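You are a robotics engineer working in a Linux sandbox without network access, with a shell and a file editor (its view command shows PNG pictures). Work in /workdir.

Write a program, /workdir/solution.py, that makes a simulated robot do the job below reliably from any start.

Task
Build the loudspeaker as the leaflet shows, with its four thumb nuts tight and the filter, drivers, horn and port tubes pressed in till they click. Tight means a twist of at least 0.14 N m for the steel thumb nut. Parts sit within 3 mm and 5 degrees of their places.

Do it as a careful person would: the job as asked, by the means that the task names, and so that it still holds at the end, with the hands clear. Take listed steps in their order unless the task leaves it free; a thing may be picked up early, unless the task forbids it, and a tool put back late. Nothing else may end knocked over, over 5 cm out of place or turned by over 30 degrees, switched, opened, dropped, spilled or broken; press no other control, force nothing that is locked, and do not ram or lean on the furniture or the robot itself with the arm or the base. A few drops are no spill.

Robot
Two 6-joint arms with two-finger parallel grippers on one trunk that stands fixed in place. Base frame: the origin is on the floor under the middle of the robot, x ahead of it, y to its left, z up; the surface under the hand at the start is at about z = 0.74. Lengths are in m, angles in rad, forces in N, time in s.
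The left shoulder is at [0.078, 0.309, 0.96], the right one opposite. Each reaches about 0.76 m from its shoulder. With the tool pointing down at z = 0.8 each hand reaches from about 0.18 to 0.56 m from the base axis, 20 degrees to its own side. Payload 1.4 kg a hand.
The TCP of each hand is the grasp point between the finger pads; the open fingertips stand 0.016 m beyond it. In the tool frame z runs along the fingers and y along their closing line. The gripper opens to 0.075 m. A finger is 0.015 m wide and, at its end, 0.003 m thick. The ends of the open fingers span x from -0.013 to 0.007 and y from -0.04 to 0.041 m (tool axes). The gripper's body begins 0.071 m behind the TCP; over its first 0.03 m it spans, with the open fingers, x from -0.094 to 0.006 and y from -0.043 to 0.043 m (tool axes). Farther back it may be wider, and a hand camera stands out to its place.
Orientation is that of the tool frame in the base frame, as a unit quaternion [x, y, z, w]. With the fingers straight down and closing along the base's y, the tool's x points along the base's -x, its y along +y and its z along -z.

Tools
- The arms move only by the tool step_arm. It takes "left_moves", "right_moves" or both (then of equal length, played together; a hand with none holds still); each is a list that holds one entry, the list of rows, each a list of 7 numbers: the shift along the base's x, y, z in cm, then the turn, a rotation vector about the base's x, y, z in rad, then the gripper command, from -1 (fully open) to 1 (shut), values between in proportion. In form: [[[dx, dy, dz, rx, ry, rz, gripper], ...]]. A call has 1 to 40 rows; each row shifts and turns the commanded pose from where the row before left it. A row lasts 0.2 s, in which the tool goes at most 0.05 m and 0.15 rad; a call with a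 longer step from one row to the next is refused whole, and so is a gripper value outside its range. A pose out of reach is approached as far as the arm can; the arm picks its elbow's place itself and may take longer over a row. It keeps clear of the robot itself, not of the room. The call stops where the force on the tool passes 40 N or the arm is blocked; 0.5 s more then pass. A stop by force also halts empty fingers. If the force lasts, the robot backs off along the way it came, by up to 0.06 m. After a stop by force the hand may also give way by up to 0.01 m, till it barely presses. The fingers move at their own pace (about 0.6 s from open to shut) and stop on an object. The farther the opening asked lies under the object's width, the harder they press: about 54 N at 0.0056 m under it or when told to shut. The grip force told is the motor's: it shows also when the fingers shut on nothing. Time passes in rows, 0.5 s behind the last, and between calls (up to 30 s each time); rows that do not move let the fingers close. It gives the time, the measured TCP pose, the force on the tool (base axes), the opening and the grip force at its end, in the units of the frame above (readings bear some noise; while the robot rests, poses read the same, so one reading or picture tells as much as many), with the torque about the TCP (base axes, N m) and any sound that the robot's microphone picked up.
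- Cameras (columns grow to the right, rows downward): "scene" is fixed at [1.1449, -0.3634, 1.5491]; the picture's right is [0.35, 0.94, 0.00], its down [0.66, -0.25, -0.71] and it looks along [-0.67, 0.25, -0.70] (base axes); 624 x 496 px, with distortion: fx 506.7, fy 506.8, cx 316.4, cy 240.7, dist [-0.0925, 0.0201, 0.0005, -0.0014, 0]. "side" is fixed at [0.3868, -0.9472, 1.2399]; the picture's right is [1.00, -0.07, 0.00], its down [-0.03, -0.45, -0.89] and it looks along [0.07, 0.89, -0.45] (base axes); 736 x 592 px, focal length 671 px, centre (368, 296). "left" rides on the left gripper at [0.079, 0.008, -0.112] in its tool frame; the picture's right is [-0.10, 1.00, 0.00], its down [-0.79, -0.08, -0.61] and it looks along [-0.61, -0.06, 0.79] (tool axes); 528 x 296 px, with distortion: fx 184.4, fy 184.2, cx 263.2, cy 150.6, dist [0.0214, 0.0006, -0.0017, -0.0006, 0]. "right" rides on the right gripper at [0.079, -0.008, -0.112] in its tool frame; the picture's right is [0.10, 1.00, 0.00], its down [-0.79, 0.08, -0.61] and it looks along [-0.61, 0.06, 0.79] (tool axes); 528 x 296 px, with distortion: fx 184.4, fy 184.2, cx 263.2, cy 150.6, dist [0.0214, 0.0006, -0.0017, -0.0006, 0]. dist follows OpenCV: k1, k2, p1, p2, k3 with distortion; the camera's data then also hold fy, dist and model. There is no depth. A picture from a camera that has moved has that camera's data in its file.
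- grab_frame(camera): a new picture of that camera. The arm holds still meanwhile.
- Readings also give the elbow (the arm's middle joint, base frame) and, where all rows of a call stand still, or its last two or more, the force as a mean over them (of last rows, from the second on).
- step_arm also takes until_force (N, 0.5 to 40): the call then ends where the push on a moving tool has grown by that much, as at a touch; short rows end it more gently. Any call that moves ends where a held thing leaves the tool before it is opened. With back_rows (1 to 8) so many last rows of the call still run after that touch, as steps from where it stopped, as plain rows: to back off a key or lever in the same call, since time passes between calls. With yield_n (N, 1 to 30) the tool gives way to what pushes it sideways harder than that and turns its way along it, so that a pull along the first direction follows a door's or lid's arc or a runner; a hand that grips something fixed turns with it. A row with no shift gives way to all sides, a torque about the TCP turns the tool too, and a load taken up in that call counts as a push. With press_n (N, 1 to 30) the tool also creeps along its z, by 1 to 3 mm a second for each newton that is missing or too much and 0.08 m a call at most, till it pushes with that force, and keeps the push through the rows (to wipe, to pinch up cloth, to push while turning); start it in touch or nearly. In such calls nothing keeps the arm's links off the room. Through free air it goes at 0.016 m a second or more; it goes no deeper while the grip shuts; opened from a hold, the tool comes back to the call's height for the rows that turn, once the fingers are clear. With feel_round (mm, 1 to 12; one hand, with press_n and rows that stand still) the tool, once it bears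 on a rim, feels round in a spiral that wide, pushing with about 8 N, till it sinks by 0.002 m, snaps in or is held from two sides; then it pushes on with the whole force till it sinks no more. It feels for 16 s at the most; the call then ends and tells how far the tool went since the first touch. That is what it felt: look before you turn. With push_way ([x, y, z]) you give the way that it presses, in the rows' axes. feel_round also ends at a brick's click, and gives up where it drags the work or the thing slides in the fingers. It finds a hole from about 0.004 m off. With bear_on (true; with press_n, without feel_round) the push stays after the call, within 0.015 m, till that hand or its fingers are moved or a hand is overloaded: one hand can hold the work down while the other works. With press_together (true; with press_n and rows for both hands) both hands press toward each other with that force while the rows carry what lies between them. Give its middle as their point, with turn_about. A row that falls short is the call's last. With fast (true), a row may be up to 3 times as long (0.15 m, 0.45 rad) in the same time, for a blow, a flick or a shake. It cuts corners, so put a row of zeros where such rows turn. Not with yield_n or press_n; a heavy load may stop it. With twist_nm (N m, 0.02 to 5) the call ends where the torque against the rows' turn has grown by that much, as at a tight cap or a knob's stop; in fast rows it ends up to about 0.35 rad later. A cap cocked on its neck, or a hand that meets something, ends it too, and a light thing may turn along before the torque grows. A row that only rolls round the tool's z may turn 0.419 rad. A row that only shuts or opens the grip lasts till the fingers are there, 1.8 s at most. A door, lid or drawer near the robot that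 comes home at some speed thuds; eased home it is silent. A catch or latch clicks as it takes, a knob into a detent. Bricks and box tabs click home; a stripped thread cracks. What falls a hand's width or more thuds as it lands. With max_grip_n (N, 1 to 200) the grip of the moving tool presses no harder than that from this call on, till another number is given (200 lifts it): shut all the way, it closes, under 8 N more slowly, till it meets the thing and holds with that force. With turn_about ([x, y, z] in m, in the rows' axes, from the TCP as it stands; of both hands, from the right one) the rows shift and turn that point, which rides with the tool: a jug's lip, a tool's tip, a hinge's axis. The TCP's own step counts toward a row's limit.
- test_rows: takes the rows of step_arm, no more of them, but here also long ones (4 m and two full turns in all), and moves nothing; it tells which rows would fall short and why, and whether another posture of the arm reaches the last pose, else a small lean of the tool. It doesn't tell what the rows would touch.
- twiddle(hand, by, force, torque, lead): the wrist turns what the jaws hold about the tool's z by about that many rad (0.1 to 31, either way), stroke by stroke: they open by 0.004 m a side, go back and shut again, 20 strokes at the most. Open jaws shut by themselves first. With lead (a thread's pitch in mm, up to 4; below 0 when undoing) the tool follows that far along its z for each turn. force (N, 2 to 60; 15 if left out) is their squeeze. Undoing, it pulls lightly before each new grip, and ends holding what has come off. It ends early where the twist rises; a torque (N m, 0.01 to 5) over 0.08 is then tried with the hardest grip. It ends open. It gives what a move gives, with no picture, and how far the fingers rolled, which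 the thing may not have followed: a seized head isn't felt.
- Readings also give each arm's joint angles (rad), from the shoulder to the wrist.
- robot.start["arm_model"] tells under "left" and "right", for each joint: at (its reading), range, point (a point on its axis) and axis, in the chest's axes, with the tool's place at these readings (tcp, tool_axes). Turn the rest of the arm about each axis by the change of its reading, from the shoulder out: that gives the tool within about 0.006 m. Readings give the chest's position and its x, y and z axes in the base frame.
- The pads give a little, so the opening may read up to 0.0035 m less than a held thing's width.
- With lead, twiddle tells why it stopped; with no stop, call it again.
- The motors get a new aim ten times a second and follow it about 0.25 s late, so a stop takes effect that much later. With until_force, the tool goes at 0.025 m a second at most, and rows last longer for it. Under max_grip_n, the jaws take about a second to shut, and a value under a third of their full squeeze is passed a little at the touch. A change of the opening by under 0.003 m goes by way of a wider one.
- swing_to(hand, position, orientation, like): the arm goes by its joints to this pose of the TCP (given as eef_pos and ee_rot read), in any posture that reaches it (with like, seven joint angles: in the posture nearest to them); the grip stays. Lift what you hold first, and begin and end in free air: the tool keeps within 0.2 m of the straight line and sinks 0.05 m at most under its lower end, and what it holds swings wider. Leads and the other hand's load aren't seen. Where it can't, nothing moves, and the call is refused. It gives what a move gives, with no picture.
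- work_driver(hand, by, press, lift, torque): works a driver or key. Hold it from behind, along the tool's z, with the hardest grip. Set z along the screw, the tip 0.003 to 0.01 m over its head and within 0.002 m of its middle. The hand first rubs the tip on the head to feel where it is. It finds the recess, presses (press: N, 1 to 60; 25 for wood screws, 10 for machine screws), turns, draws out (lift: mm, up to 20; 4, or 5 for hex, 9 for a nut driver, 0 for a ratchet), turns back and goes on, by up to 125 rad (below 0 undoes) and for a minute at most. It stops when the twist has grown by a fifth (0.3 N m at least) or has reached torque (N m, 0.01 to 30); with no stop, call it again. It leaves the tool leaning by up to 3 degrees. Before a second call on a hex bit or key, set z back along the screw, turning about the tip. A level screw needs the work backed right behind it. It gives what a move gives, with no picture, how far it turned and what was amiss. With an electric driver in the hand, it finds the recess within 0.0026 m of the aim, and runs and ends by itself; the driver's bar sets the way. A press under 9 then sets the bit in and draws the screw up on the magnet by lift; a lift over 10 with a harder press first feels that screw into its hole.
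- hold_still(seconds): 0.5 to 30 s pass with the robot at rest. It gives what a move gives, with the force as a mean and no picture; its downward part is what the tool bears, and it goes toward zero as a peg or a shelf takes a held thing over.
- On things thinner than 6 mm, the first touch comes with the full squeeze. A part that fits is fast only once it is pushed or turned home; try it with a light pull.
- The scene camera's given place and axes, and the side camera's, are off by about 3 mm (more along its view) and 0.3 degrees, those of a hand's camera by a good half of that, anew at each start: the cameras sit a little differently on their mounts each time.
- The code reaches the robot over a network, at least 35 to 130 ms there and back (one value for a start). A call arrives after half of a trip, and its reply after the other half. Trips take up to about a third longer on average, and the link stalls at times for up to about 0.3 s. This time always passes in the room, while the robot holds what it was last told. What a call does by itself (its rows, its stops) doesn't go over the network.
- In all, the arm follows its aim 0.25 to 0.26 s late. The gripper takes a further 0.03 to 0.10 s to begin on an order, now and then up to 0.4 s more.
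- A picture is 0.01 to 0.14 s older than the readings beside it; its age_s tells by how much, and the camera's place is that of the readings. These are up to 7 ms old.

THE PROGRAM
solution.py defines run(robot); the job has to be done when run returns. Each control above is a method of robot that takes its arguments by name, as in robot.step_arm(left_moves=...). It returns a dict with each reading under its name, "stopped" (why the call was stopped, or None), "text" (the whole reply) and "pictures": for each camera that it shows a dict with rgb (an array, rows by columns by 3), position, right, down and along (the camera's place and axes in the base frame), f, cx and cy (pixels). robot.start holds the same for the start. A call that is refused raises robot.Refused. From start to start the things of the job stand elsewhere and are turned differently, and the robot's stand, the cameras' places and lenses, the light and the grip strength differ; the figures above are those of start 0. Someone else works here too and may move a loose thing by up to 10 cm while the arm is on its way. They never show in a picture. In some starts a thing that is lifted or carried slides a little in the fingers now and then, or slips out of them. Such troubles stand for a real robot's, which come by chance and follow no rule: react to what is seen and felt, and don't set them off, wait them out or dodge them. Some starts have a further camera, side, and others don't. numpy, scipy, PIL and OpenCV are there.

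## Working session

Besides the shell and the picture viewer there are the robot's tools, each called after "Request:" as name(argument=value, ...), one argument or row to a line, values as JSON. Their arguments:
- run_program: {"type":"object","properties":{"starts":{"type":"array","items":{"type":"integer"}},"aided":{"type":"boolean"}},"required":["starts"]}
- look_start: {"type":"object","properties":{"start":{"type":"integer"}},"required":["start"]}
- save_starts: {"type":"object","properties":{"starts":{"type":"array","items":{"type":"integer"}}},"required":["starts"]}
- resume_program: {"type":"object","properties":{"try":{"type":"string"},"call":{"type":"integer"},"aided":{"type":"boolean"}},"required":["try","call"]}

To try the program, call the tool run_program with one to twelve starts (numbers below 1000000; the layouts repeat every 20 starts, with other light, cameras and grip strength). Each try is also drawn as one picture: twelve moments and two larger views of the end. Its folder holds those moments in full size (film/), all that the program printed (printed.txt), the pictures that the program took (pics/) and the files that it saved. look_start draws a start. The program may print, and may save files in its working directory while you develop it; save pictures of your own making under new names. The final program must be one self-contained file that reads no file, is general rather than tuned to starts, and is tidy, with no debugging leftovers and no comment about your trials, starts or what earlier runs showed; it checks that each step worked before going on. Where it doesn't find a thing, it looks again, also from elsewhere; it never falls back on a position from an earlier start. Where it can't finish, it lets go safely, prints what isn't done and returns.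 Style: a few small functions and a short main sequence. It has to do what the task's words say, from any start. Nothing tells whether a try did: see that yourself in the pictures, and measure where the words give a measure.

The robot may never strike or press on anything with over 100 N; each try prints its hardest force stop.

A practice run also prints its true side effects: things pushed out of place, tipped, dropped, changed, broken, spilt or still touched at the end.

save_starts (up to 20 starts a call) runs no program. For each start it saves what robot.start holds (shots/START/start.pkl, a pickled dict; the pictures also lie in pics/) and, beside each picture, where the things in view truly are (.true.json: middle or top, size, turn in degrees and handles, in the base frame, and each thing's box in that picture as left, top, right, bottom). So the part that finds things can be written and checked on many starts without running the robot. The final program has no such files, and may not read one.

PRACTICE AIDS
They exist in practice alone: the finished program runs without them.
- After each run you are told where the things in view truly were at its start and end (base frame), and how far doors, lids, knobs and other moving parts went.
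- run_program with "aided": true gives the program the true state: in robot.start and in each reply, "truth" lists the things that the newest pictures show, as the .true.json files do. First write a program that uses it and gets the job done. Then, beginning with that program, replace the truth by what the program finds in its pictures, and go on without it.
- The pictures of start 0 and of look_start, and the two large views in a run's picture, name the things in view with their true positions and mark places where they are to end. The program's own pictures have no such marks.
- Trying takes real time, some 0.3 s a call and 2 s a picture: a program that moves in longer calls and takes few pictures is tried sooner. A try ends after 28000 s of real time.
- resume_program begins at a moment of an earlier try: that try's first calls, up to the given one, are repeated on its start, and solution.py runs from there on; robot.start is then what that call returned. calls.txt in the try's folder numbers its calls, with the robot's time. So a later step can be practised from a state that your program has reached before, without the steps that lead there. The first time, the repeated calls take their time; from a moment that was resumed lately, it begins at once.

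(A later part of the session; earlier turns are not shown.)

```bash
cd /workdir; cat src/d_arm.py src/e_bench.py
```

```text
# ---------------------------------------------------------------- the arms

JOINTS = [0, 1, 3, 4, 5, 6]
LASH = np.array([1.5, 0.7, 0, 0.5, 1.5, 0.5]) * 0.001   # how far each link trails its motor
PLAY = np.array([3, 6.5, 2, 3.5, 4, 4]) * 0.001 + LASH  # how far it trails the command
WANDER = np.array([2, 2, 2, 3, 3, 3]) * 0.001         # backlash that changes from posture to posture
STIFFNESS = np.array([80, 80, 80, 10, 10, 10.0])      # N m per rad
ZERO, DRIFT, SAG, MOUNT, FOOT = slice(0, 6), slice(6, 12), slice(12, 16), slice(16, 22), slice(22, 28)
OPEN, CLEAR = 0.075, 0.86                            # the widest opening; the height above all that stands about
DOWN = np.diag([-1.0, 1, -1])
WRIST, LONGEST = (-0.044, 0, -0.24), 0.55            # the wrist in the tool's frame, and how far it can get from the foot
TIP = np.array([0.0045, 0, 0.0155])                  # between the lowest corners of the pads


def grip_pose(tip, yaw, lean, roll=0.0):
    """The tool's pose with its tip there, leaning toward the direction yaw and rolled to the right of it."""
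    rotation = turn((0, 0, yaw)) @ turn((-roll, 0, 0)) @ turn((0, -lean, 0)) @ DOWN
    return frame(np.array(tip) - rotation @ TIP, rotation)


class Arm:
    """One arm, moved by true poses: its readings are corrected by the errors that its camera has shown."""

    def __init__(self, robot, side, belief):
        self.robot, self.side, self.belief = robot, side, belief
        model, chest = robot.start['arm_model'][side], np.array(robot.start['chest position'])
        self.at, self.limits = np.array(model['at'])[JOINTS], np.array(model['range'])[JOINTS]
        self.pivots, axes = np.array(model['point'])[JOINTS] + chest, np.array(model['axis'])[JOINTS]
        self.axes = axes / np.linalg.norm(axes, axis=1, keepdims=True)
        self.rest = frame(chest + model['tcp'], Rotation.from_matrix(np.array(model['tool_axes']).T).as_matrix())
        self.errors = np.zeros(28)
        self.errors[SAG] = 0.03, 0.01, 0.043, 0.082
        belief.reset(self, np.r_[0.02, 0.02, 0.02, 0.03, 0.04, 0.05, WANDER, [0.015] * 4, spread(2, 2, 0.25, 0.25), spread(5, 3, 0.8, 0.1)])
        self.joints, self.slack, self.strain, self.opening, self.held = self.at, np.zeros(6), np.zeros(6), OPEN, None
        self.hold, self.grasped, self.usual_match, self.clicked = np.eye(4), np.eye(4), 0.72, False
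        self.read(robot.start)
        self.aim = self.joints
        self.mount = inverse(self.chain(self.joints)[0]) @ View(robot.start['pictures'][side]).pose

    def shift(self, step):
        self.errors += step

    def chain(self, joints):
        """The tool's pose and the joints' pivots and axes."""
        pose, pivots, axes = np.eye(4), [], []
        for pivot, axis, angle in zip(self.pivots, self.axes, joints - self.at):
            pivots.append(apply(pose, pivot))
            axes.append(pose[:3, :3] @ axis)
            rotation = turn(axis * angle)
            pose = pose @ frame(pivot - rotation @ pivot, rotation)
        return pose @ self.rest, np.array(pivots), np.array(axes)

    def jacobian(self, joints, point=(0, 0, 0)):
        pose, pivots, axes = self.chain(joints)
        return pose, np.vstack([np.cross(axes, apply(pose, point) - pivots).T, axes.T])

    def leverage(self, joints):
        """The lever that the hand's weight has on the joints that sag."""
        return -self.jacobian(joints, (-0.04, 0, -0.13))[1][2, 1:5]

    def bend(self, joints):
        return self.errors[ZERO] + self.errors[DRIFT] + np.r_[0, self.errors[SAG] * self.leverage(joints), 0]

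    @property
    def foot(self):
        return nudged(frame(self.pivots[0]), self.errors[FOOT]) @ frame(-self.pivots[0])

    def pose_at(self, joints):
        return self.foot @ self.chain(joints + self.bend(joints))[0]

    @property
    def pose(self):
        return self.pose_at(self.joints)

    @property
    def camera(self):
        """The camera's pose in the tool's frame."""
        return nudged(self.mount, self.errors[MOUNT])

    def approach(self, pose, seed=None):
        """The joint readings that bring the tool nearest to this true pose, and whether they reach it."""
        goal = inverse(self.foot) @ pose
        joints = np.array([self.bearing(pose[:3, 3]), 0.8, 1, 1, 1.57, 0]) if seed is None else seed + self.bend(seed)
        for _ in range(25):
            now, jacobian = self.jacobian(joints)
            error = twist_to(now, goal)
            if np.abs(error).max() < 5e-5:
                break
            step = np.linalg.solve(jacobian.T @ jacobian + 1e-5 * np.eye(6), jacobian.T @ error)
            joints = joints + step * min(1, 0.4 / np.abs(step).max())
            joints[2] = max(joints[2], 0.15)
        return joints - self.bend(joints), np.abs(error).max() < 5e-5

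    def solve(self, pose, seed=None):
        """The joint readings at which the tool truly has this pose, or None."""
        if size(apply(pose, WRIST) - self.pivots[0] - (0, 0, 0.04)) > LONGEST:
            return None
        joints, reached = self.approach(pose, seed)
        return joints if reached and self.margin(joints) > 0 else None

    def margin(self, joints):
        """How far the joints are from their stops, and the elbow from being straight."""
        return min((joints - self.limits[:, 0]).min() - 0.03, (self.limits[:, 1] - joints).min() - 0.03, (joints[2] - 0.3) / 3)

    def ease(self, poses):
        """The least margin over some poses; below zero if one is out of reach."""
        least, joints = np.inf, None
        for pose in poses:
            joints = self.solve(pose, joints)
            if joints is None:
                return -1
            least = min(least, self.margin(joints))
        return least

    def bearing(self, point):
        way = np.asarray(point)[:2] - self.pivots[0, :2]
        return np.arctan2(way[1], way[0])

    def read(self, reply):
        def reading(name):
            return np.array(reply[f'{self.side}_{name}'])

        joints = reading('joint angles')[JOINTS]
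        pose, jacobian = self.jacobian(joints)
        told = frame(reading('eef_pos'), Rotation.from_quat(reading('ee_rot')).as_matrix())
        weight = np.repeat([1 / 0.0004 ** 2, 1 / 0.0013 ** 2], 3)
        joints = joints + np.linalg.solve(jacobian.T * weight @ jacobian + np.eye(6) / 0.0008 ** 2, jacobian.T * weight @ twist_to(pose, told))
        joints = joints - LASH * self.slack / PLAY
        keep = np.exp(-size(joints - self.joints) / 0.5 - 0.03)
        self.errors[DRIFT] *= keep
        self.belief.fade(self.belief.slots[self][DRIFT], keep, WANDER * np.sqrt(1 - keep ** 2))
        self.joints, self.width, self.force, self.moment = joints, float(reading('gripper_width')), reading('contact_force'), reading('moment')

    def strain_for(self, joints, point, force, torque=(0, 0, 0)):
        """How far beyond its joints the arm is to be commanded to push so at a point of the tool's frame."""
        return self.jacobian(joints + self.bend(joints), point)[1].T @ np.r_[force, torque] / STIFFNESS

    def rows(self, path, strains, fast):
        """Rows for step_arm that lead through these joint angles, allowing for the joints' friction."""
        rows, pose = [], self.chain(self.aim + self.slack + self.strain)[0]
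        for joints, strain in zip(path, np.broadcast_to(strains, (len(path), 6))):
            self.slack = (self.slack + 4 * (joints + strain - self.aim - self.strain)).clip(-PLAY, PLAY)
            self.aim, self.strain = joints, strain
            goal = self.chain(joints + self.slack + strain)[0]
            twist, pose = twist_to(pose, goal), goal
            n = int(max(size(twist[:3]) / 0.049, size(twist[3:]) / 0.148) / (3 if fast else 1)) + 1
            rows += [[*(twist[:3] * 100 / n), *(twist[3:] / n), 1 - 2 * self.opening / OPEN]] * n
        return [[float(value) for value in row] for row in rows]

    def play(self, path, strains=0, free=True, **options):
        """Runs through joint angles. In free air, what the arm falls short by is made up for from then on."""
        rows = self.rows(path, strains, options.get('fast'))
        for start in range(0, len(rows), 40):
            reply = self.robot.step_arm(**{f'{self.side}_moves': [rows[start:start + 40]]}, **options)
            self.read(reply)
            self.clicked |= any(sound in str(reply.get('heard')) for sound in ('snap', 'click'))
            if reply['stopped']:
                self.aim, self.slack, self.strain = self.joints, np.zeros(6), np.zeros(6)
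                raise Trouble(f"the {self.side} arm was stopped: {reply['stopped']}")
        if free:
            self.aim = self.aim + 0.7 * (self.joints - self.aim)

    def move(self, goal, step=0.012, **options):
        """Goes straight to a pose."""
        begin = self.pose_at(self.aim)
        twist = twist_to(begin, self.above(goal))
        count = int(max(size(twist[:3]), size(twist[3:]) / 5) / step) + 1
        self.follow([nudged(begin, twist * i / count) for i in range(1, count + 1)], **options)

    def above(self, pose, height=0, elbow=0.35):
        """The pose raised to a height, and drawn in till the elbow is bent by at least so much."""
        pose = raised(pose, max(height - pose[2, 3], 0))
        bearing = self.bearing(apply(pose, WRIST))
        for _ in range(8):
            joints = self.approach(pose)[0]
            short = size(twist_to(self.pose_at(joints), pose)[:3]) + 0.52 * (np.cos(joints[2] / 2) - np.cos(elbow / 2))
            if short < 0.0005:
                break
            pose = frame((-short * np.cos(bearing), -short * np.sin(bearing), 0)) @ pose
        return pose

    def follow(self, poses, **options):
        """Leads the tool through poses in free air, and lets it come to rest."""
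        path = [self.aim]
        for pose in poses:
            path.append(self.approach(pose, path[-1])[0].clip(*self.limits.T))
        self.play(path[1:] + path[-1:], **options)

    def stance(self, pose):
        """A pose as bearing, distance, height, and the hand's yaw off that bearing, roll and lean."""
        yaw, roll, lean = Rotation.from_matrix(pose[:3, :3] @ DOWN).as_euler('ZXY')
        tip = apply(pose, TIP)
        bearing = self.bearing(tip)
        return np.array([bearing, size(tip[:2] - self.pivots[0, :2]), tip[2], (yaw - bearing + np.pi) % (2 * np.pi) - np.pi, -roll, -lean])

    def travel(self, goal):
        """Goes up till the hand and its load clear everything, round the arm's foot, and down to a pose."""
        begin = self.pose_at(self.aim)
        height = CLEAR + max(goal[2, 3] - (goal @ self.hold)[2, 3] if self.held else 0, 0.016)

        def upward(pose):
            levels = np.arange(0.012, height - pose[2, 3], 0.016)
            return [self.above(pose, pose[2, 3] + up, min(0.35 + 5 * up, 0.6)) for up in levels] + [self.above(pose, height, 0.6)]

        up, down, across = upward(begin), upward(goal)[::-1], []
        first, last = self.stance(up[-1]), self.stance(down[0])
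        count = int(np.abs((last - first) / (0.08, 0.04, 0.04, 0.13, 0.1, 0.1)).max()) + 2
        for bearing, radius, level, yaw, roll, lean in np.linspace(first, last, count)[1:-1]:
            tip = self.pivots[0] * (1, 1, 0) + (radius * np.cos(bearing), radius * np.sin(bearing), level)
            across.append(self.above(grip_pose(tip, bearing + yaw, lean, roll), 0, 0.6))
        self.follow(up + across + down + [self.above(goal)])

    def settle(self, goal, tolerance=0.0015, tries=2):
        for _ in range(tries):
            if size(twist_to(self.pose, self.above(goal))[:3]) > tolerance:
                self.move(goal)

    def push(self, poses, forces, point, **options):
        """Leads the tool through poses while a point of its frame pushes down with these forces."""
        path = [self.aim]
        for pose in poses:
            path.append(self.approach(pose, path[-1])[0])
        strains = [self.strain_for(joints, point, (0, 0, -force)) for joints, force in zip(path[1:], np.broadcast_to(forces, len(poses)))]
        self.play(path[1:], strains, free=False, **options)

    def grip(self, opening, squeeze=200):
        self.opening = opening
        self.play([self.aim], free=False, max_grip_n=squeeze)

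    def finger_outlines(self):
        mirror = 1 if self.side == 'right' else -1
        return [np.array([(x, mirror * k * (y + self.width / 2 / MM), z) for x, y, z in points]) for k, points in FINGERS.items()]

    def snap(self):
        """A picture from the hand's camera, with the hand itself masked."""
        view = View(self.robot.grab_frame(camera=self.side)['pictures'][self.side])
        view.pose = self.pose @ self.camera
        for outline in self.finger_outlines():
            inner = outline[0] * (0, 1, 0)
            view.cover(view.project(np.vstack([outline, inner + (7, 0, -70), inner + (-70, 0, -60)]) * MM, self.camera))
            view.cover(view.project(np.vstack([outline[2:], inner + (7, 0, -70), outline[1] * (0, 1, 1) + (7, 0, 0)]) * MM, self.camera))
        view.clear[203:, 100:430] = 0
        return view

    def camera_link(self):
        """How the camera's twist follows from the arm's errors."""
        pose, jacobian = self.jacobian(self.joints + self.bend(self.joints), self.camera[:3, 3])
        foot = np.eye(6)
        foot[:3, 3:] = np.cross(np.eye(3), apply(pose, self.camera[:3, 3]) - self.pivots[0]).T
        return np.c_[jacobian, jacobian, jacobian[:, 1:5] * self.leverage(self.joints), np.kron(np.eye(2), pose[:3, :3]), foot]

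    def find_fingers(self, view):
        """Learns from the fingers' edges how the camera sits on the hand."""
        shape, kept = Shape(2), (view.pose, view.clear)
        for outline in self.finger_outlines():
            shape.path(list(outline))
        view.pose, view.clear = self.camera, np.ones_like(view.clear)
        link = self.belief.link(self, np.eye(28)[MOUNT], [None])
        doubt = link @ self.belief.cov @ link.T + np.diag(np.r_[spread(0.1, 0.1, 0.01, 0.01), spread(0.6, 0.6, 0.15, 0.15)] ** 2)
        marks = fit(view, [Thing('fingers', np.eye(4), shape)], doubt, (7, 4, 2.5))
        if marks.match()[0] > 0.5:
            self.belief.learn(link, doubt, marks)
        view.pose, view.clear = self.pose @ self.camera, kept[1]
# ---------------------------------------------------------------- what lies on the bench

TABLE, TRAY = 0.74, 0.748
SURE, LOOSE = spread(0.3, 0.2, 0.05, 0.2), spread(2, 1.5, 1.5, 2)


class Bench:
    """The two arms and the things that stand about."""

    def __init__(self, robot):
        self.robot, self.belief, self.things = robot, Belief(), []
        self.arms = self.left, self.right = [Arm(robot, side, self.belief) for side in ('left', 'right')]

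    def put(self, thing, deviations):
        if thing not in self.things:
            self.things.append(thing)
        self.belief.reset(thing, deviations)
        return thing

    def named(self, name):
        return [thing for thing in self.things if thing.name == name]

    def nearest_arm(self, pose):
        return min(self.arms, key=lambda arm: size(pose[:2, 3] - arm.pivots[0, :2]))

    def park(self, arm):
        side = np.sign(arm.pivots[0, 1])
        if size(arm.pose[:2, 3] - (0.3, 0.42 * side)) > 0.05:
            arm.travel(grip_pose((0.3, 0.42 * side, 0.92), 0.46 * side, 0))

    def use(self, arm):
        """Gets the other arm out of this one's way."""
        self.park(self.right if arm is self.left else self.left)

    def room(self, pose, opening, without=None):
        """How much room the hand has to spare at a pose."""
        balls = hand_balls(opening)
        points = apply(pose, balls[:, :3])
        gaps = [t.shape.distance(t.pose, points) for t in self.things if t is not without and size(t.pose[:3, 3] - pose[:3, 3]) < 0.4]
        return (np.min(gaps + [points[:, 2] - TABLE], axis=0) - balls[:, 3]).min()

    def resting_places(self, part):
        """Free places between the arms: on the baffle while it lies on its tray, then on that tray."""
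        ground = next((raised(baffle.pose, 0.009) for baffle in self.named('baffle')), self.stand)
        places = [ground @ flat(0, y, 0) for y in (0.08, 0.02, 0.13, -0.04)]
        return [p for p in places if all(size(t.pose[:2, 3] - p[:2, 3]) > 0.07 for t in self.things if t.name in KINDS and t.name != 'baffle' and t is not part)]

    def look(self, arm, view=None):
        """Takes a picture and corrects the arm's errors and the things' poses by it."""
        view = view or arm.snap()
        seen = np.bincount(Marks(view, self.things).owner, minlength=len(self.things))
        things = [thing for thing, count in zip(self.things, seen) if count > 3]
        others = [t for t in self.things if t not in things] + ([Thing(arm.held.name, arm.pose @ arm.hold)] if arm.held else [])
        view.match = {}
        if not things:
            return view
        link, prior = self.belief.link(arm, arm.camera_link(), things), [view.pose] + [t.pose for t in things]
        noise = np.r_[spread(0.3, 0.3, 0.06, 0.06), np.tile(spread(0.25, 0.25, 0.08, 0.08), len(things))]

        def attempt(cov):
            doubt = link @ cov @ link.T + np.diag(noise ** 2)
            unsure, view.pose = np.sqrt(np.diag(doubt)[3:6].max()), prior[0]
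            if unsure > 0.01:
                view.pose = best_aim(view, things, min(3 * unsure, 0.13), apply(arm.pose, (0, 0, -0.2)))
            copies = [Thing(t.name, t.pose, t.shape) for t in things]
            return fit(view, copies, doubt, (7, 4, 2.5) if unsure > 0.007 else (5, 2.5), others, prior), doubt

        best, doubt = attempt(self.belief.cov)
        if best.match()[0] < 0.82 * arm.usual_match and best.match()[1] > 150:
            wider, drift = self.belief.cov.copy(), self.belief.slots[arm][DRIFT]
            wider[drift, drift] += (3 * WANDER) ** 2
            marks, wider_doubt = attempt(wider)
            if marks.match()[0] > best.match()[0] + 0.08:
                best, doubt, self.belief.cov = marks, wider_doubt, wider
        view.match, view.marks = {t: best.match(i) for i, t in enumerate(things)}, best
        if best.match()[0] > 0.6 * arm.usual_match:
            self.belief.learn(link, doubt, best)
        if best.match()[1] > 400:
            arm.usual_match += (0.5 if best.match()[0] > arm.usual_match else 0.05) * (best.match()[0] - arm.usual_match)
        view.pose = arm.pose @ arm.camera
        return view

    def look_at_held(self, arm, view):
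        """Finds how the part sits in the fingers. Between the pads it can only slide and swivel."""
        view_pose, view.pose = view.pose, arm.camera
        others = [Thing(t.name, inverse(arm.pose) @ t.pose, t.shape) for t in self.things]
        swivel = np.r_[np.cross((0, 1, 0), arm.hold[:3, 3] - TIP), 0, 1, 0]
        sag = np.r_[arm.pose[2, :3], 0, 0, 0]
        best = None
        for slide, turned in ((1.2, 1.2), (5, 7)):
            ways = np.vstack([np.diag(spread(0.5, 0.5, 0.5, 0.5)), sag * slide * MM, swivel * turned * DEG, np.eye(6)[0] * slide * MM / 3])
            part = Thing(arm.held.name, arm.hold)
            marks = fit(view, [part], block_diag(np.eye(6) * 1e-10, ways.T @ ways), (slide + 4, 4, 2.5), others, [arm.camera, arm.grasped])
            if best is None or marks.match()[0] > best[0].match()[0] + 0.08:
                best = marks, part.pose, slide
        marks, pose, slide = best
        view.pose, view.held_marks = view_pose, marks
        if marks.match()[0] > 0.65 * arm.usual_match and marks.match()[1] > 10:
            arm.hold = pose
            if slide > 2:
                arm.grasped = pose
        return marks.match()[0]
```

```bash
cd /workdir; cat src/f_plan.py src/h_steps.py
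```

```text
# ---------------------------------------------------------------- choosing how to hold a part

@dataclass
class Kind:
    """How a kind of part is gripped and set in; lengths in mm."""
    width: float          # between the pads
    level: float          # of the fingertips above its foot
    folds: int            # how many turns about the upright look alike
    hover: float          # how high over its seat it is lined up
    entry: float          # how high over its seat it first meets something
    spare: float = 7      # between each pad and the part when the hand comes down
    yaws: tuple = (0,)    # the ways that the hand may lean
    across: float = 0     # where the pads' middle lies along the part's x
    shifts: tuple = (3,)  # how far the fingertips may stand back from its middle
    rolls: tuple = (0,)   # how far the hand may be rolled while it takes the part
    drops: tuple = (0,)   # how high over its seat it may be let go where the hand can't get lower


KINDS = {'filter': Kind(35.5, 11, 2, 75, 5, 8),
         'brace': Kind(5.5, 54, 2, 74, 66, 11, (90,), rolls=(0, 5, 10, 14, 17, 20, 23, 26)),
         'pad': Kind(50.3, 9, 2, 75, 0, yaws=(90,), shifts=(3, 20, 30), drops=(0, 6, 12)),
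         'baffle': Kind(60.5, -4, 1, 30, 17, 6.5, (90, -90), -34.7),
         'nut': Kind(21, 3.5, 24, 16, 8),
         'driver': Kind(53.5, 38.5, 24, 44, 36),
         'horn': Kind(49.5, 38.5, 4, 44, 36),
         'port': Kind(31.5, 38, 24, 44, 36)}
LEANS = (12, 18, 6, 23, 0, 27, 31, 34, 37, 40, 43)


def grip_on(kind, yaw, lean, shift, roll=0.0):
    """The tool's pose in the part's frame."""
    tip = flat(kind.across * MM, 0, kind.level * MM, yaw * DEG)
    return tip @ grip_pose((-shift * MM, 0, 0), 0, lean * DEG, roll * DEG)


def fitness(bench, arm, pose, opening, rise, without):
    """From 1 down to 0 or less: how well the arm can come straight down to a pose."""
    ease = arm.ease([pose, raised(pose, rise)]) / 0.05
    return ease if ease <= 0 else min(ease, bench.room(pose, opening, without) / 0.002, 1)


def best_stance(bench, arm, part, place, grip, rolls, spare, rise):
    """The best of the ways to hold a part at that place with that grip: its worth, the part's turn and the hand's roll."""
    kind, best, ways = KINDS[part.name], (0, None, 0), []
    for angle in np.arange(kind.folds) * 2 * np.pi / kind.folds:
        askew = yaw_of(place) + angle + grip[0] * DEG - arm.bearing(place[:3, 3])
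        if np.cos(askew) > -0.5:
            ways += [(0.9 + 0.1 * np.cos(askew) - 0.02 * roll, flat(0, 0, 0, angle), roll * np.sign(np.sin(askew))) for roll in rolls]
    for worth, spin, roll in sorted(ways, key=lambda way: -way[0]):
        if worth > best[0]:
            worth *= fitness(bench, arm, place @ spin @ grip_on(kind, *grip, roll), (kind.width + 2 * spare) * MM, rise, part)
            best = max(best, (worth, spin, roll), key=lambda way: way[0])
    return best


@dataclass
class Plan:
    """How one arm takes a part and sets it down."""
    worth: float
    arm: Arm = None
    facing: np.ndarray = None   # the turn that brings the part's frame round to the hand
    take: np.ndarray = None     # the tool's pose in that frame as the part is taken
    grip: np.ndarray = None     # and while it is carried
    spin: np.ndarray = None     # that frame in the frame of the goal


def plan_move(bench, arms, part, source, goal, rise=0.01, drops=(0,), leans=LEANS):
    """How one of these arms can best take the part at the source and set it down at the goal."""
    kind, best = KINDS[part.name], Plan(0.02)
    grips = [(1 - 0.015 * i - 0.004 * shift - 0.015 * drop, (yaw, lean, shift), drop, arm)
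             for i, lean in enumerate(LEANS) if lean in leans for yaw in kind.yaws for shift in kind.shifts for drop in drops for arm in arms]
    for worth, grip, drop, arm in sorted(grips, key=lambda g: -g[0]):
        if worth <= best.worth:
            break
        there, spin, _ = best_stance(bench, arm, part, raised(goal, drop * MM), grip, (0,), 2.5, rise - drop * MM)
        if worth * there > best.worth:
            here, facing, roll = best_stance(bench, arm, part, source, grip, kind.rolls, kind.spare, 0.01)
            if worth * there * here > best.worth:
                best = Plan(worth * there * here, arm, facing, grip_on(kind, *grip, roll), grip_on(kind, *grip), raised(spin, drop * MM))
    return best


def plan_route(bench, part, goal):
    """The next move toward the goal, and the place where the part is to be gripped anew, if it has to."""
    kind, arms, leans = KINDS[part.name], bench.arms, LEANS
    if part.name == 'nut':
        arms = [bench.nearest_arm(goal)]
        leans = plan_strokes(bench, arms[0], part, goal)[:1]

    def last_move(source):
        return plan_move(bench, arms, part, source, goal, min(kind.hover, kind.entry + 20) * MM, kind.drops, leans)

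    plan = last_move(part.pose)
    best = plan.worth, plan, None
    for spot in bench.resting_places(part)[:2]:
        if best[0] < 0.5 and part.name not in ('baffle', 'brace') and size(spot[:2, 3] - part.pose[:2, 3]) > 0.02:
            plan = plan_move(bench, bench.arms, part, part.pose, spot)
            best = max(best, (0.8 * min(plan.worth, last_move(spot).worth), plan, spot), key=lambda way: way[0])
    if best[1].arm is None:
        raise Trouble(f'neither arm can bring the {part.name} to its place')
    return best[1:]


def plan_strokes(bench, arm, nut, seat):
    """The lean, and the angles through which the hand can best turn a nut clockwise on its stud."""
    kind, ways = KINDS['nut'], []
    angles = arm.bearing(seat[:3, 3]) - yaw_of(seat) + np.arange(90, -91, -10) * DEG
    for lean in LEANS[:9]:
        grip, run = grip_on(kind, 0, lean, kind.shifts[0]), []
        for angle in angles:
            good = fitness(bench, arm, seat @ flat(0, 0, 0, angle) @ grip, (kind.width + 12) * MM, 0.008, nut) > 0.7
            run = run + [angle] if good else []
            if len(run) > 3:
                ways.append((len(run) - 0.2 * abs(lean - 12), lean, run))
    if not ways:
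        raise Trouble('there is no room to turn the nut')
    return max(ways, key=lambda way: way[0])[1:]
# ---------------------------------------------------------------- handling the parts

PITCH, THREAD = 0.001, 0.0055   # of the studs, and how high a nut sits on one before it is turned


def offset(arm, seat):
    """Where the foot of the held part is in the frame of its seat."""
    return (inverse(seat) @ arm.pose @ arm.hold)[:3, 3]


def lift(arm, height, step=0.012):
    pose = arm.pose_at(arm.aim)
    arm.follow([arm.above(pose, pose[2, 3] + up) for up in [*np.arange(step, height, step), height]])


def check_grip(arm):
    if abs(arm.width - KINDS[arm.held.name].width * MM) > 0.003:
        raise Trouble(f'the {arm.held.name} is not in the fingers')


def take(bench, part, plan):
    """Picks the part up, and finds how it sits in the fingers."""
    arm, kind = plan.arm, KINDS[part.name]
    bench.use(arm)
    part.pose = part.pose @ plan.facing
    arm.opening = (kind.width + 2 * kind.spare) * MM
    arm.travel(raised(part.pose @ plan.take, 0.035))
    bench.belief.loosen(part, LOOSE * (1, 1, 0.1, 0.03, 0.03, 1))
    bench.look(arm)
    arm.move(part.pose @ plan.take)
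    bench.look(arm)
    arm.settle(part.pose @ plan.take)
    ideal = inverse(plan.grip)
    slip = twist_to(inverse(plan.take), inverse(arm.pose) @ part.pose) * (1, 0, 1, 0, 1, 0)
    arm.grip(0, 10 if part.name == 'brace' else 200)
    arm.held, arm.hold, arm.grasped = part, nudged(ideal, slip), nudged(ideal, slip)
    bench.things.remove(part)
    check_grip(arm)
    lift(arm, 0.045 if part.name == 'brace' else 0.025, 0.005)
    if part.name == 'brace':
        arm.grip(0)
    check_grip(arm)


def line_up(bench, arm, seat, heights):
    """Brings the held part over the seat, which is asked anew after each look, and down to these heights."""
    for height in heights:
        tool = raised(seat(), height) @ inverse(arm.hold)
        arm.travel(tool) if height == heights[0] else arm.move(tool)
        check_grip(arm)
        view = bench.look(arm)
        if (arm.pose @ arm.hold)[2, 3] > 0.79:
            bench.look_at_held(arm, view)
    arm.settle(raised(seat(), heights[-1]) @ inverse(arm.hold), 0.0012)


def circle(arm, seat, radius, heights, forces, count=8):
    """Leads the held part once round its seat while it pushes down."""
    angles = np.arange(1, count + 1) * 2 * np.pi / count
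    poses = [seat @ flat(radius * np.cos(a), radius * np.sin(a), z, radius * np.sin(2 * a + radius / MM)) @ inverse(arm.hold)
             for a, z in zip(angles, np.linspace(*heights, count))]
    arm.push(poses, np.linspace(*forces, count), arm.hold[:3, 3])
    check_grip(arm)


def feed(arm, seat, low):
    """Lowers the held part to this height over its seat. Where it is caught, it circles ever wider."""
    radius, height = 0, offset(arm, seat)[2]
    while height > low and not arm.clicked:
        if radius > 0.009:
            return False
        if radius:
            circle(arm, seat, radius, (height, height), (1.5, 1.5))
        else:
            circle(arm, seat, 0.0005, (height - 0.002, max(height - 0.007, low - 0.002)), (0.5, 0.5), 4)
        before, height = height, offset(arm, seat)[2]
        radius = 0 if before - height > 0.002 else max(radius + 0.001, 0.002)
    return True


def press(arm, seat):
    """Presses the held part ever harder till it clicks."""
    last = 1.5
    for force in (4, 8, 12, 16, 21, 27):
        if not arm.clicked:
            circle(arm, seat, 0.0007, (0, 0), (last, force), 4)
            last = force
    circle(arm, seat, 0, (0, 0), (last, 0), 3)


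def let_go(bench, arm, height=0.045):
    """Opens the fingers a little and draws the hand up; the part is where it was held."""
    part = arm.held
    part.pose = arm.pose @ arm.hold
    arm.grip(arm.width + 0.007)
    arm.held = None
    bench.put(part, LOOSE)
    lift(arm, height)


def set_down(bench, arm, spot):
    """Stands the held part on a flat place."""
    part = arm.held
    line_up(bench, arm, lambda: spot, (0.025,))
    arm.move(raised(spot, -0.001) @ inverse(arm.hold), 0.006, free=False)
    let_go(bench, arm, 0.03)
    part.pose = flat(*part.pose[:2, 3], spot[2, 3], yaw_of(part.pose))
    bench.put(part, LOOSE * (1, 1, 0.3, 0.03, 0.03, 1))
    bench.look(arm)


def square_up(bench, arm):
    """Stands the held brace on a flat place, so that it sits square and deep in the fingers."""
    spot = bench.resting_places(arm.held)[-1] @ flat(0, 0, 0, -np.pi / 2)
    arm.travel(raised(spot, 0.02) @ inverse(arm.hold))
    bench.look(arm)
    arm.grip(0, 12)
    arm.move(raised(spot, 0.009) @ inverse(arm.hold), 0.004)
    for _ in range(3):
        height = offset(arm, spot)[2]
        circle(arm, spot, 0.001, (height - 0.001, height - 0.004), (1, 1.5), 5)
    standing = flat(*(arm.pose @ arm.hold)[:2, 3], spot[2, 3], yaw_of(arm.pose @ arm.hold))
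    arm.grip(0.009)
    arm.move(raised(standing, -0.003) @ inverse(arm.hold), 0.003)
    arm.grip(0)
    slip = twist_to(arm.hold, inverse(arm.pose) @ standing) * (1, 0, 1, 0, 1, 0)
    arm.hold = arm.grasped = nudged(arm.hold, slip)
    check_grip(arm)


def screw_down(bench, arm, seat):
    """Turns the held nut down its stud, stroke by stroke, till the twist rises."""
    lean, (first, *_, last) = plan_strokes(bench, arm, arm.held, seat)
    angles = np.linspace(first, last, int((first - last) / 0.27) + 2)
    grip, turned, twists = grip_on(KINDS['nut'], 0, lean, KINDS['nut'].shifts[0]), 0, []
    while turned < 7.5 * 2 * np.pi:
        heights = (THREAD - (turned + first - angles) / (2 * np.pi) * PITCH).clip(0)
        poses = [seat @ flat(0, 0, height, angle) @ grip for height, angle in zip(heights, angles)]
        arm.push(poses + poses[-1:], 1, TIP, fast=True)
        turned += first - last
        twists.append(arm.moment[2])
        if len(twists) > 5 and min(twists[-3:]) - np.median(twists[:-3]) > 0.15:
            break
        arm.grip(0.032)
        arm.follow(poses[::-1], fast=True)
        arm.grip(0)
        arm.hold = inverse(arm.pose) @ seat @ flat(0, 0, heights[-1], first)
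        check_grip(arm)


def set_in(bench, plan, seat):
    """Sets the held part into its seat in the cabinet."""
    arm, cabinet = plan.arm, bench.named('cabinet')[0]
    part, spin = arm.held, plan.spin
    kind = KINDS[part.name]
    if part.name == 'nut':
        spin = flat(0, 0, 0, plan_strokes(bench, arm, part, cabinet.pose @ seat)[1][0])
    arm.clicked = False
    line_up(bench, arm, lambda: cabinet.pose @ seat @ spin, (kind.hover * MM - spin[2, 3], (kind.entry + 4) * MM))
    goal = cabinet.pose @ seat @ spin
    if part.name == 'pad':
        arm.move(goal @ inverse(arm.hold), 0.004, free=False)
    elif part.name == 'brace':
        feed(arm, goal, 0.045)
        arm.grip(0, 6)
        feed(arm, goal, 0.002)
    elif part.name == 'nut':
        feed(arm, goal, 0.0065)
        screw_down(bench, arm, cabinet.pose @ seat)
    else:
        feed(arm, goal, 0.003)
        if part.name != 'baffle':
            press(arm, goal)
    let_go(bench, arm, max(0.84 - (arm.pose @ arm.hold)[2, 3] - kind.level * MM, 0.035))
    bench.belief.loosen(cabinet, spread(1, 0.1, 0.02, 0.3))
    part.pose = flat(*part.pose[:2, 3], (cabinet.pose @ seat)[2, 3], yaw_of(part.pose))
    if part.name == 'pad':
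        bench.put(part, spread(3, 0.3, 0.1, 3))
    bench.look(arm)
    bench.things.remove(part)
    cabinet.shape.fitted.append((part.shape, inverse(cabinet.pose) @ part.pose if part.name == 'pad' else seat))


def fit_part(bench, name, seat):
    cabinet = bench.named('cabinet')[0]
    part = min(bench.named(name), key=lambda thing: size(thing.pose[:2, 3] - (0.3, (cabinet.pose @ seat)[1, 3])))
    for _ in range(3):
        plan, spot = plan_route(bench, part, cabinet.pose @ seat)
        take(bench, part, plan)
        if name == 'brace':
            square_up(bench, plan.arm)
        if spot is None:
            return set_in(bench, plan, seat)
        set_down(bench, plan.arm, spot @ plan.spin)


LEAFLET = [('filter', flat(0, 0, 0.012)),
           *[('brace', flat(0, y, 0.012, np.pi / 2)) for y in (0.032, -0.032)],
           *[('pad', flat(0, y, 0.012)) for y in (0.106, -0.106)],
           ('baffle', flat(0, 0, 0.078)),
           *[('nut', flat(x, y, 0.087)) for x, y in ((-0.046, -0.181), (0.046, 0.181), (-0.046, 0.181), (0.046, -0.181))],
           *[('driver', flat(0.016, y, 0.051)) for y in (-0.125, -0.063, 0.063, 0.125)],
           ('horn', flat(0.016, 0, 0.051)),
           *[('port', flat(-0.036, y, 0.051)) for y in (-0.094, 0.094)]]
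```

```bash
cd /workdir; for f in dev.py tracing.py solution.py mock.py events.py ov.py feas.py lib_dev.py; do echo "#### $f"; cat $f; done; ls runs/012_start8 runs/012_start8/ov | head -40; du -sh runs shots
```

```text
#### dev.py
"""development harness: loads src/*.py into one namespace, logs calls, checkpoints"""
import glob,os,pickle,sys,time,json,traceback
os.environ.setdefault('OMP_NUM_THREADS','1'); os.environ.setdefault('OPENBLAS_NUM_THREADS','1')
for _f in sorted(glob.glob('/workdir/src/*.py')): exec(compile(open(_f).read(),_f,'exec'))
cv2.setNumThreads(1)
np.set_printoptions(precision=1,suppress=True,linewidth=200)
from PIL import Image
KIND={'plywood speaker cabinet':'cabinet','plywood brace':'brace','felt pad':'pad','speaker baffle':'baffle','filter module':'filter','steel thumb nut':'nut','cone driver':'driver','treble horn':'horn'}
LOG=[None]
def log(*a):
    if LOG[0] is None: LOG[0]=open('log.txt','a')
    print(*a,file=LOG[0],flush=True)
class Spy:
    def __init__(s,robot,n=0):
        s.r=robot; s.start=robot.start; s.Refused=robot.Refused; s.n=n; s.truth=robot.start.get('truth'); s.f=open('calls.pkl','wb'); s.last=robot.start
        pickle.dump(('start',{},robot.start),s.f)
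    def __getstate__(s): return {}
    def __getattr__(s,name):
        if name.startswith('_'): raise AttributeError(name)
        def call(**k):
            try: r=getattr(s.r,name)(**k)
            except s.Refused as e: log('REFUSED',name,e); raise
            s.n+=1; pickle.dump((name,k,dict(r)),s.f); s.f.flush()
            if r.get('truth'): s.truth=r['truth']
            if 'clock' in r:
                s.last=r
                extra=[l for l in r['text'].split('\n') if l.split(':')[0] not in r or not any(l.startswith(p) for p in ('left','right','clock','chest'))]
                extra=[l for l in extra if l.strip() and not l.startswith('truth')]
                opt={a:b for a,b in k.items() if 'moves' not in a}
                if extra or r['stopped']: log(f'  #{s.n} t={r["clock"]} {name} {opt} stopped={r["stopped"]} |',' | '.join(extra)[:600])
            return r
        return call
def truth_things(T):
    out=[Thing(KIND[t['name']],flat(*t['centre'][:2],t['foot_top_z'][0],(t['yaw']+90)*DEG)) for t in T if t['name'] in KIND]
    g=lambda n:[t for t in out if t.name==n]
    h=g('horn')[0].pose; f=g('filter')[0].pose
    out+=[Thing('left tray',h@flat(-.1,0,-.008)),Thing('right tray',f@flat(.02,.059,-.008))]+[Thing('port',h@flat(0,y,0)) for y in (.07,-.07)]
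    return out
def from_truth(b,T):
    for t in truth_things(T): b.put(t,spread(2 if 'tray' in t.name else .6,.2,.05,.5))
def overlay(view,k=3):
    im=cv2.resize(view.image.clip(0,255).astype(np.uint8),None,fx=k,fy=k,interpolation=cv2.INTER_CUBIC)
    for name,good in (('marks',(0,255,0)),('held_marks',(0,255,255))):
        m=getattr(view,name,None)
        if m is None: continue
        for p,t in zip(m.pixels,m.trust): cv2.circle(im,tuple(int(v) for v in ((p+.5)*k-.5)*16),14,good if t>.5 else (255,0,0),-1,cv2.LINE_AA,4)
    return im[::-1,::-1]
def show(spy,view,name=''):
    os.makedirs('ov',exist_ok=True); Image.fromarray(overlay(view,2)).save(f'ov/{spy.n:04d}{name}.jpg',quality=90)
def checkpoint(spy,state,name):
    pickle.dump((spy.n,state),open(f'ck_{name}.pkl','wb')); log(f'== checkpoint {name} at call {spy.n} t={spy.last.get("clock")}')
def restore(robot,path):
    n,b=pickle.load(open(path,'rb')); spy=Spy(robot,n); b.left.robot=b.right.robot=spy; return spy,b
def mm(t): t=np.asarray(t); return np.r_[t[:3]*1000,t[3:]/DEG]
def calls(run):
    f=open(f'/workdir/runs/{run}/calls.pkl','rb'); out=[]
    while True:
        try: out.append(pickle.load(f))
        except EOFError: return out
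#### tracing.py
"""wraps the program's functions so that they log against the truth"""
import dev
from dev import *
import functools
B=[None]
def f1(v): return '['+' '.join('%.1f'%x for x in v)+']'
def true_of(part,pose=None):
    """nearest true thing of that kind: pose, tilt"""
    spy=B[0].robot; pose=part.pose if pose is None else pose
    c=[(flat(*t['centre'][:2],t['foot_top_z'][0],(t['yaw']+90)*DEG),t['tilt']) for t in spy.truth or [] if KIND.get(t['name'])==part.name]
    return min(c,key=lambda p:size(p[0][:3,3]-pose[:3,3])) if c else (None,0)
def vs(part,seat,pose=None):
    """true offset of the part from its seat, in the cabinet"""
    p,tilt=true_of(part,pose); c=true_of(B[0].named('cabinet')[0])[0]
    if p is None or c is None: return 'T?'
    e=inverse(seat)@inverse(c)@p; per=360/KINDS[part.name].folds
    return 'T'+f1([*e[:3,3]*1e3,(yaw_of(e)/DEG+per/2)%per-per/2,tilt])
def wrap(owner,name,after,before=None):
    fn=getattr(owner,name)
    @functools.wraps(fn)
    def w(*a,**k):
        s=before(*a,**k) if before else None
        r=fn(*a,**k)
        try: after(r,s,*a,**k)
        except Exception: log('TRACE',traceback.format_exc())
        return r
    setattr(owner,name,w)
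SEAT=[np.eye(4)]
def st(a): return 'w%.1f F%s Mz%.2f'%(a.width*1e3,f1(a.force),a.moment[2])
def n(): return '#%d'%B[0].robot.n
def a_look(v,s,b,a,*r):
    pickle.dump(dict(n=b.robot.n,side=a.side,cam=v.pose,tool=a.pose,mount=a.camera,width=a.width,held=a.held and a.held.name,hold=a.hold,things=[(t.name,t.pose) for t in b.things],seat=SEAT[0]),open('looks.pkl','ab'))
    if v.match:
        log(' ',n(),'look',a.side[0],'%.2f/%d'%v.marks.match(),f1(mm(v.marks.moved[:6])),' '.join('%s %.2f/%d'%(t.name[:3],*m) for t,m in v.match.items() if m[1]>15 and (m[0]<.45 or t is getattr(b,'focus',None))))
    show(b.robot,v)
wrap(Bench,'look',a_look)
def a_held(m,s,b,a,v): log(' ',n(),'held %.2f/%d'%v.held_marks.match(),f1(mm(twist_to(s,a.hold))),'vs grasp',f1(mm(twist_to(a.grasped,a.hold))[[0,2,4]])); show(b.robot,v)
wrap(Bench,'look_at_held',a_held,lambda b,a,v:a.hold)
def b_take(b,p,plan): b.focus=p; log(n(),'t=%d TAKE'%b.robot.last['clock'],p.name,plan.arm.side,'worth %.2f lean %d'%(plan.worth,round(np.degrees(np.arccos(min(1,-plan.grip[2,2]))))),f1(p.pose[:3,3]*1e3))
def a_take(r,s,b,p,plan): log(' ',n(),'taken',f1(mm(twist_to(inverse(plan.grip),plan.arm.hold))[[0,2,4]]),st(plan.arm),'tilt',true_of(p,plan.arm.pose@plan.arm.hold)[1])
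wrap(dev,'take',a_take,b_take)
def a_line(r,s,b,a,seat,h): log(' ',n(),'lined',f1(offset(a,seat())*1e3),'cab',f1((inverse(SEAT[0])@inverse(b.named('cabinet')[0].pose)@a.pose@a.hold)[:3,3]*1e3),vs(a.held,SEAT[0],a.pose@a.hold))
wrap(dev,'line_up',a_line)
def a_circle(r,s,a,seat,rad,h,f,c=8): log('   ',n(),'r%.1f f%.1f'%(rad*1e3,f[1]),f1((inverse(SEAT[0])@inverse(B[0].named('cabinet')[0].pose)@a.pose@a.hold)[:3,3]*1e3),vs(a.held,SEAT[0],a.pose@a.hold),st(a))
wrap(dev,'circle',a_circle)
def a_sq(r,s,b,a): log(' ',n(),'squared',f1(mm(twist_to(s,a.hold))),st(a),'true-est',f1(mm(twist_to(a.pose@a.hold,true_of(a.held,a.pose@a.hold)[0]))[:3]),true_of(a.held,a.pose@a.hold)[1])
wrap(dev,'square_up',a_sq,lambda b,a:a.hold)
def b_in(b,plan,seat): SEAT[0]=seat; return plan.arm.held
def a_in(r,p,b,plan,seat):
    e=inverse(seat)@inverse(b.named('cabinet')[0].pose)@p.pose
    log(n(),'t=%d DONE'%b.robot.last['clock'],p.name,'seen',f1(e[:3,3]*1e3),vs(p,seat),'clicked' if plan.arm.clicked else '')
wrap(dev,'set_in',a_in,b_in)
def a_push(r,s,a,poses,f,point,**k):
    if k.get('fast'):
        p=true_of(a.held,a.pose@a.hold)[0]; log('   ',n(),'stroke',f1(mm(twist_to(poses[-1],a.pose))),st(a),'true z %.0f yaw %.0f'%(p[2,3]*1e3,yaw_of(p)/DEG) if p is not None else '')
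wrap(Arm,'push',a_push)
def survey(b,a):
    k=1 if a.side=='left' else -1; b.use(a)
    for p,y,l in (((.42,.2*k,.93),-k*25,10),((.45,.33*k,.9),k*10,15),((.42,.1*k,.9),-k*60,10)):
        a.travel(grip_pose(p,y*DEG,l*DEG)); v=a.snap(); a.find_fingers(v); b.look(a,v)
def begin(robot):
    spy=Spy(robot); b=B[0]=Bench(spy); from_truth(b,robot.start['truth']); b.named('cabinet')[0].shape=cabinet_shape(); b.stand=raised(b.named('baffle')[0].pose,-.016)
    for a in b.arms: survey(b,a)
    return spy,b
def resume(robot,run,name):
    spy,b=restore(robot,f'/workdir/runs/{run}/ck_{name}.pkl'); b.robot=spy; B[0]=b; return spy,b
#### solution.py
import sys,os; sys.path.insert(0,'/workdir')
from tracing import *
def run(robot):
    k=int(os.getcwd().split('start')[-1]); spy,b=begin(robot)
    todo=[0,1,2,3,4,5,6] if k%2 else [1,2,5,7,10,14,15]
    for i in todo:
        checkpoint(spy,b,str(i))
        try: dev.fit_part(b,*LEAFLET[i])
        except Exception:
            log(traceback.format_exc()[-600:]); break
#### mock.py
"""kinematic stand-in: follows rows exactly, blank pictures; reports least clearance along paths"""
import sys,os
from tracing import *
from lib_dev import load,truth
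class Mock:
    Refused=ValueError
    def __init__(s,k):
        s.start=load(k); s.start['truth']=truth(k); s.state={a:b for a,b in s.start.items() if a not in('pictures','truth','arm_model')}; s.state['text']=''
        s.arms={h:Arm(s,h,Belief()) for h in('left','right')}; s.worst={}
        for a in s.arms.values(): a.errors[:]=0; a.cmd=a.chain(a.joints)[0]
    def grab_frame(s,camera):
        p=dict(s.start['pictures'][camera]); p['rgb']=p['rgb']*0+100; return {'pictures':{camera:p},'text':''}
    def step_arm(s,left_moves=None,right_moves=None,**k):
        for h,m in(('left',left_moves),('right',right_moves)):
            if not m: continue
            a=s.arms[h]; me=getattr(B[0],h); assert len(m[0])<=40
            for r in m[0]:
                a.cmd=nudged(a.cmd,np.r_[np.array(r[:3])/100,r[3:6]]); a.joints,ok=a.approach(a.cmd,a.joints); s.state['clock']+=.2
                w=(1-r[6])/2*OPEN; w=max(w,KINDS[B[0].focus.name].width*MM) if w==0 else w
                if size(r[:3])>.4 or size(r[3:6])>.06:
                    g=B[0].room(me.pose_at(a.joints),w,getattr(B[0],'focus',None))
                    if g<-.001: s.worst[B[0].robot.n+1]=min(g,s.worst.get(B[0].robot.n+1,0))
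            q=a.joints-me.slack-me.strain; P=a.chain(q)[0]; s.state['clock']+=.6
            s.state.update({h+'_joint angles':np.insert(q,2,0),h+'_eef_pos':P[:3,3],h+'_ee_rot':Rotation.from_matrix(P[:3,:3]).as_quat(),h+'_gripper_width':w})
        return dict(s.state,stopped=None)
os.makedirs('/tmp/mock',exist_ok=True); os.chdir('/tmp/mock')
if os.path.exists('log.txt'): os.remove('log.txt')
Bench.look=lambda b,a,v=None:None; Bench.look_at_held=lambda *a:0; Arm.find_fingers=lambda *a:0
for k in map(int,sys.argv[1:]):
    m=Mock(k); spy,b=begin(m)
    for name,seat in LEAFLET:
        m.worst={}
        try: dev.fit_part(b,name,seat)
        except Trouble as e: print(k,name,e); traceback.print_exc(limit=-4); break
        if m.worst: print(k,name,{a:round(v*1e3) for a,v in m.worst.items()})
    print(k,'calls',spy.n,'clock',m.state['clock'])
#### events.py
"""things that moved while no hand was near them; stops; sounds"""
import sys,glob
from dev import *
for d in sorted(glob.glob(f'runs/{sys.argv[1]}_start*')):
    C=calls(d.split('/')[1]); last=None; pos={}; out=[]; g=0
    for i,(n,k,r) in enumerate(C):
        for h in('left','right'):
            if h+'_eef_pos' in r: pos[h]=np.array(r[h+'_eef_pos']); g=max(g,r[h+'_grip_force'])
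        if r.get('stopped'): out.append(f"#{i} STOP {r['stopped'][:70]}")
        if r.get('heard') and r['heard'] not in('snap','click'): out.append(f"#{i} heard {r['heard']}")
        T=r.get('truth')
        if T and last:
            for t in T:
                same=[o for o in last[0] if o['name']==t['name']]
                if len(same)<sum(o['name']==t['name'] for o in T): continue
                o=min(same,key=lambda o:size(np.subtract(o['centre'],t['centre']))); dd=size(np.subtract(o['centre'],t['centre']))
                near=min(min(size(pos[h]-t['centre']),size(last[1][h]-o['centre'])) for h in pos)
                if dd>.004 and (near>.06 or 'cabinet' in t['name']): out.append(f"#{i} {t['name'][-10:]} {o['centre']}->{t['centre']} yaw {o['yaw']}->{t['yaw']}")
        if T: last=(T,dict(pos))
    print(d[5:],'grip',g,*out[:int(sys.argv[2]) if len(sys.argv)>2 else 6],sep='\n   ' if out else ' ')
#### ov.py
import sys,glob
from lib_dev import *
run=sys.argv[1]; fs=[sorted(glob.glob(f'runs/{run}/ov/{int(n):04d}*'))[0] for n in sys.argv[2:]]
ims=[lab(np.array(Image.open(f)),f.split('/')[-1]) for f in fs]
g=grid(ims,2 if len(ims)<=6 else 3)
k=min(1,1600/g.shape[1]); save('a',cv2.resize(g,None,fx=k,fy=k,interpolation=cv2.INTER_AREA))
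#### feas.py
from dev import *
from lib_dev import load,truth
import sys
SE={'filter':[flat(0,0,.012)],'brace':[flat(0,y,.012,np.pi/2) for y in (.032,-.032)],'pad':[flat(0,y,.012) for y in (.106,-.106)],'baffle':[flat(0,0,.078)],
'nut':[flat(x,y,.087) for x,y in ((-.046,-.181),(.046,.181),(.046,-.181),(-.046,.181))],'driver':[flat(.016,y,.051) for y in (-.125,-.063,.063,.125)],'horn':[flat(.016,0,.051)],'port':[flat(-.036,y,.051) for y in (-.094,.094)]}
lean=lambda G:round(np.degrees(np.arccos(min(1,-G[2,2]))))
def desc(p): return '%s%.2f/%d'%(p.arm.side[0],p.worth,lean(p.grip))+('/r%d'%round(np.degrees(abs(np.arcsin(p.take[2,1])))) if abs(p.take[2,1])>.01 else '')+('/d%d'%(p.spin[2,3]*1e3) if p.spin[2,3] else '')
for s in map(int,sys.argv[1:]):
    r=type('R',(),{})(); r.start=load(s); b=Bench(r); from_truth(b,truth(s)); cab=b.named('cabinet')[0]; cab.shape=cabinet_shape(); b.stand=raised(b.named('baffle')[0].pose,-.016); t0=time.time()
    out=f'{s} cab {np.round(cab.pose[:2,3]*1e3)} {yaw_of(cab.pose)/DEG:.0f}: '
    for name,seats in SE.items():
        out+='\n   '+name if name in('filter','nut','driver') else ' | '+name
        for part,seat in zip(sorted(b.named(name),key=lambda t:t.pose[0,3]),seats):
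            out+=' '
            try:
              for k in range(3):
                p,spot=plan_route(b,part,cab.pose@seat); out+=desc(p)
                if spot is None: break
                part.pose=spot@p.spin; out+='>'
              if name=='nut': G,run=plan_strokes(b,p.arm,part,cab.pose@seat); out+="[%d:%d]"%(G,round((run[0]-run[-1])/DEG))
            except Trouble as e: out+='FAIL'
            b.things.remove(part); cab.shape.fitted.append((part.shape,seat))
    print(out,'  %.1fs'%(time.time()-t0))
#### lib_dev.py
import pickle, json, numpy as np, cv2
from PIL import Image
def load(i): return pickle.load(open(f'/workdir/shots/{i}/start.pkl','rb'))
def truth(i):
    out=[]
    import glob
    for f in sorted(glob.glob(f'/workdir/shots/{i}/pics/*.true.json')):
        for t in json.load(open(f))['things']:
            if not any(o['name']==t['name'] and o['centre']==t['centre'] for o in out): out.append(t)
    return out
def up(img,k): return cv2.resize(img,None,fx=k,fy=k,interpolation=cv2.INTER_CUBIC)
def save(n,img): Image.fromarray(img).save(f'/workdir/v/{n}.png')
def pics(run):
    L=pickle.load(open(f'/workdir/runs/{run}/log.pkl','rb'))
    return L[0][2],[(k['camera'],r['pictures'][k['camera']],r['state']) for n,k,r in L if n=='grab_frame']
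def grid(ims,cols):
    ims=list(ims)
    H=max(i.shape[0] for i in ims); W=max(i.shape[1] for i in ims)
    ims=[np.pad(i,((0,H-i.shape[0]),(0,W-i.shape[1]),(0,0))) for i in ims]
    while len(ims)%cols: ims.append(ims[0]*0)
    return np.vstack([np.hstack(ims[j:j+cols]) for j in range(0,len(ims),cols)])
def lab(im,t):
    im=im.copy(); cv2.putText(im,str(t),(4,16),0,0.55,(255,255,0),1); return im
def Kmat(p): return np.array([[p['f'],0,p['cx']],[0,p.get('fy',p['f']),p['cy']],[0,0,1]])
def undist(p):
    return cv2.undistort(p['rgb'],Kmat(p),np.array(p['dist'],float)) if 'dist' in p else p['rgb']
def ray(p,uv):
    uv=np.atleast_2d(np.array(uv,float))
    n=cv2.undistortPoints(uv[:,None],Kmat(p),np.array(p.get('dist',[0]*5),float))[:,0]
    return n[:,:1]*p['right']+n[:,1:]*p['down']+p['along']
def proj(p,X):
    R=np.array([p['right'],p['down'],p['along']]); c=(np.atleast_2d(X)-p['position'])@R.T
    x,y=c[:,0]/c[:,2],c[:,1]/c[:,2]; k1,k2,p1,p2,k3=p.get('dist',[0]*5); r=x*x+y*y; g=1+k1*r+k2*r*r
    return np.c_[p['f']*(x*g+2*p1*x*y+p2*(r+2*x*x))+p['cx'],p.get('fy',p['f'])*(y*g+p1*(r+2*y*y)+2*p2*x*y)+p['cy']]
def tri(obs):
    A=np.zeros((3,3)); b=np.zeros(3)
    for p,uv in obs:
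        d=ray(p,uv)[0]; d/=np.linalg.norm(d); M=np.eye(3)-np.outer(d,d); A+=M; b+=M@p['position']
    return np.linalg.solve(A,b)
def onz(p,uv,z):
    d=ray(p,uv); return p['position']+d*((z-p['position'][2])/d[:,2:])
runs/012_start8:
calls.pkl
calls.txt
ck_1.pkl
ck_2.pkl
ck_5.pkl
ck_7.pkl
film.png
log.txt
looks.pkl
ov
printed.txt
solution.py

runs/012_start8/ov:
0003.jpg
0005.jpg
0007.jpg
0010.jpg
0012.jpg
0014.jpg
0016.jpg
0018.jpg
0025.jpg
0035.jpg
0037.jpg
0050.jpg
0052.jpg
0054.jpg
0061.jpg
0071.jpg
0073.jpg
0089.jpg
0091.jpg
0093.jpg
0097.jpg
0099.jpg
0108.jpg
0110.jpg
0112.jpg
649M	runs
91M	shots
```

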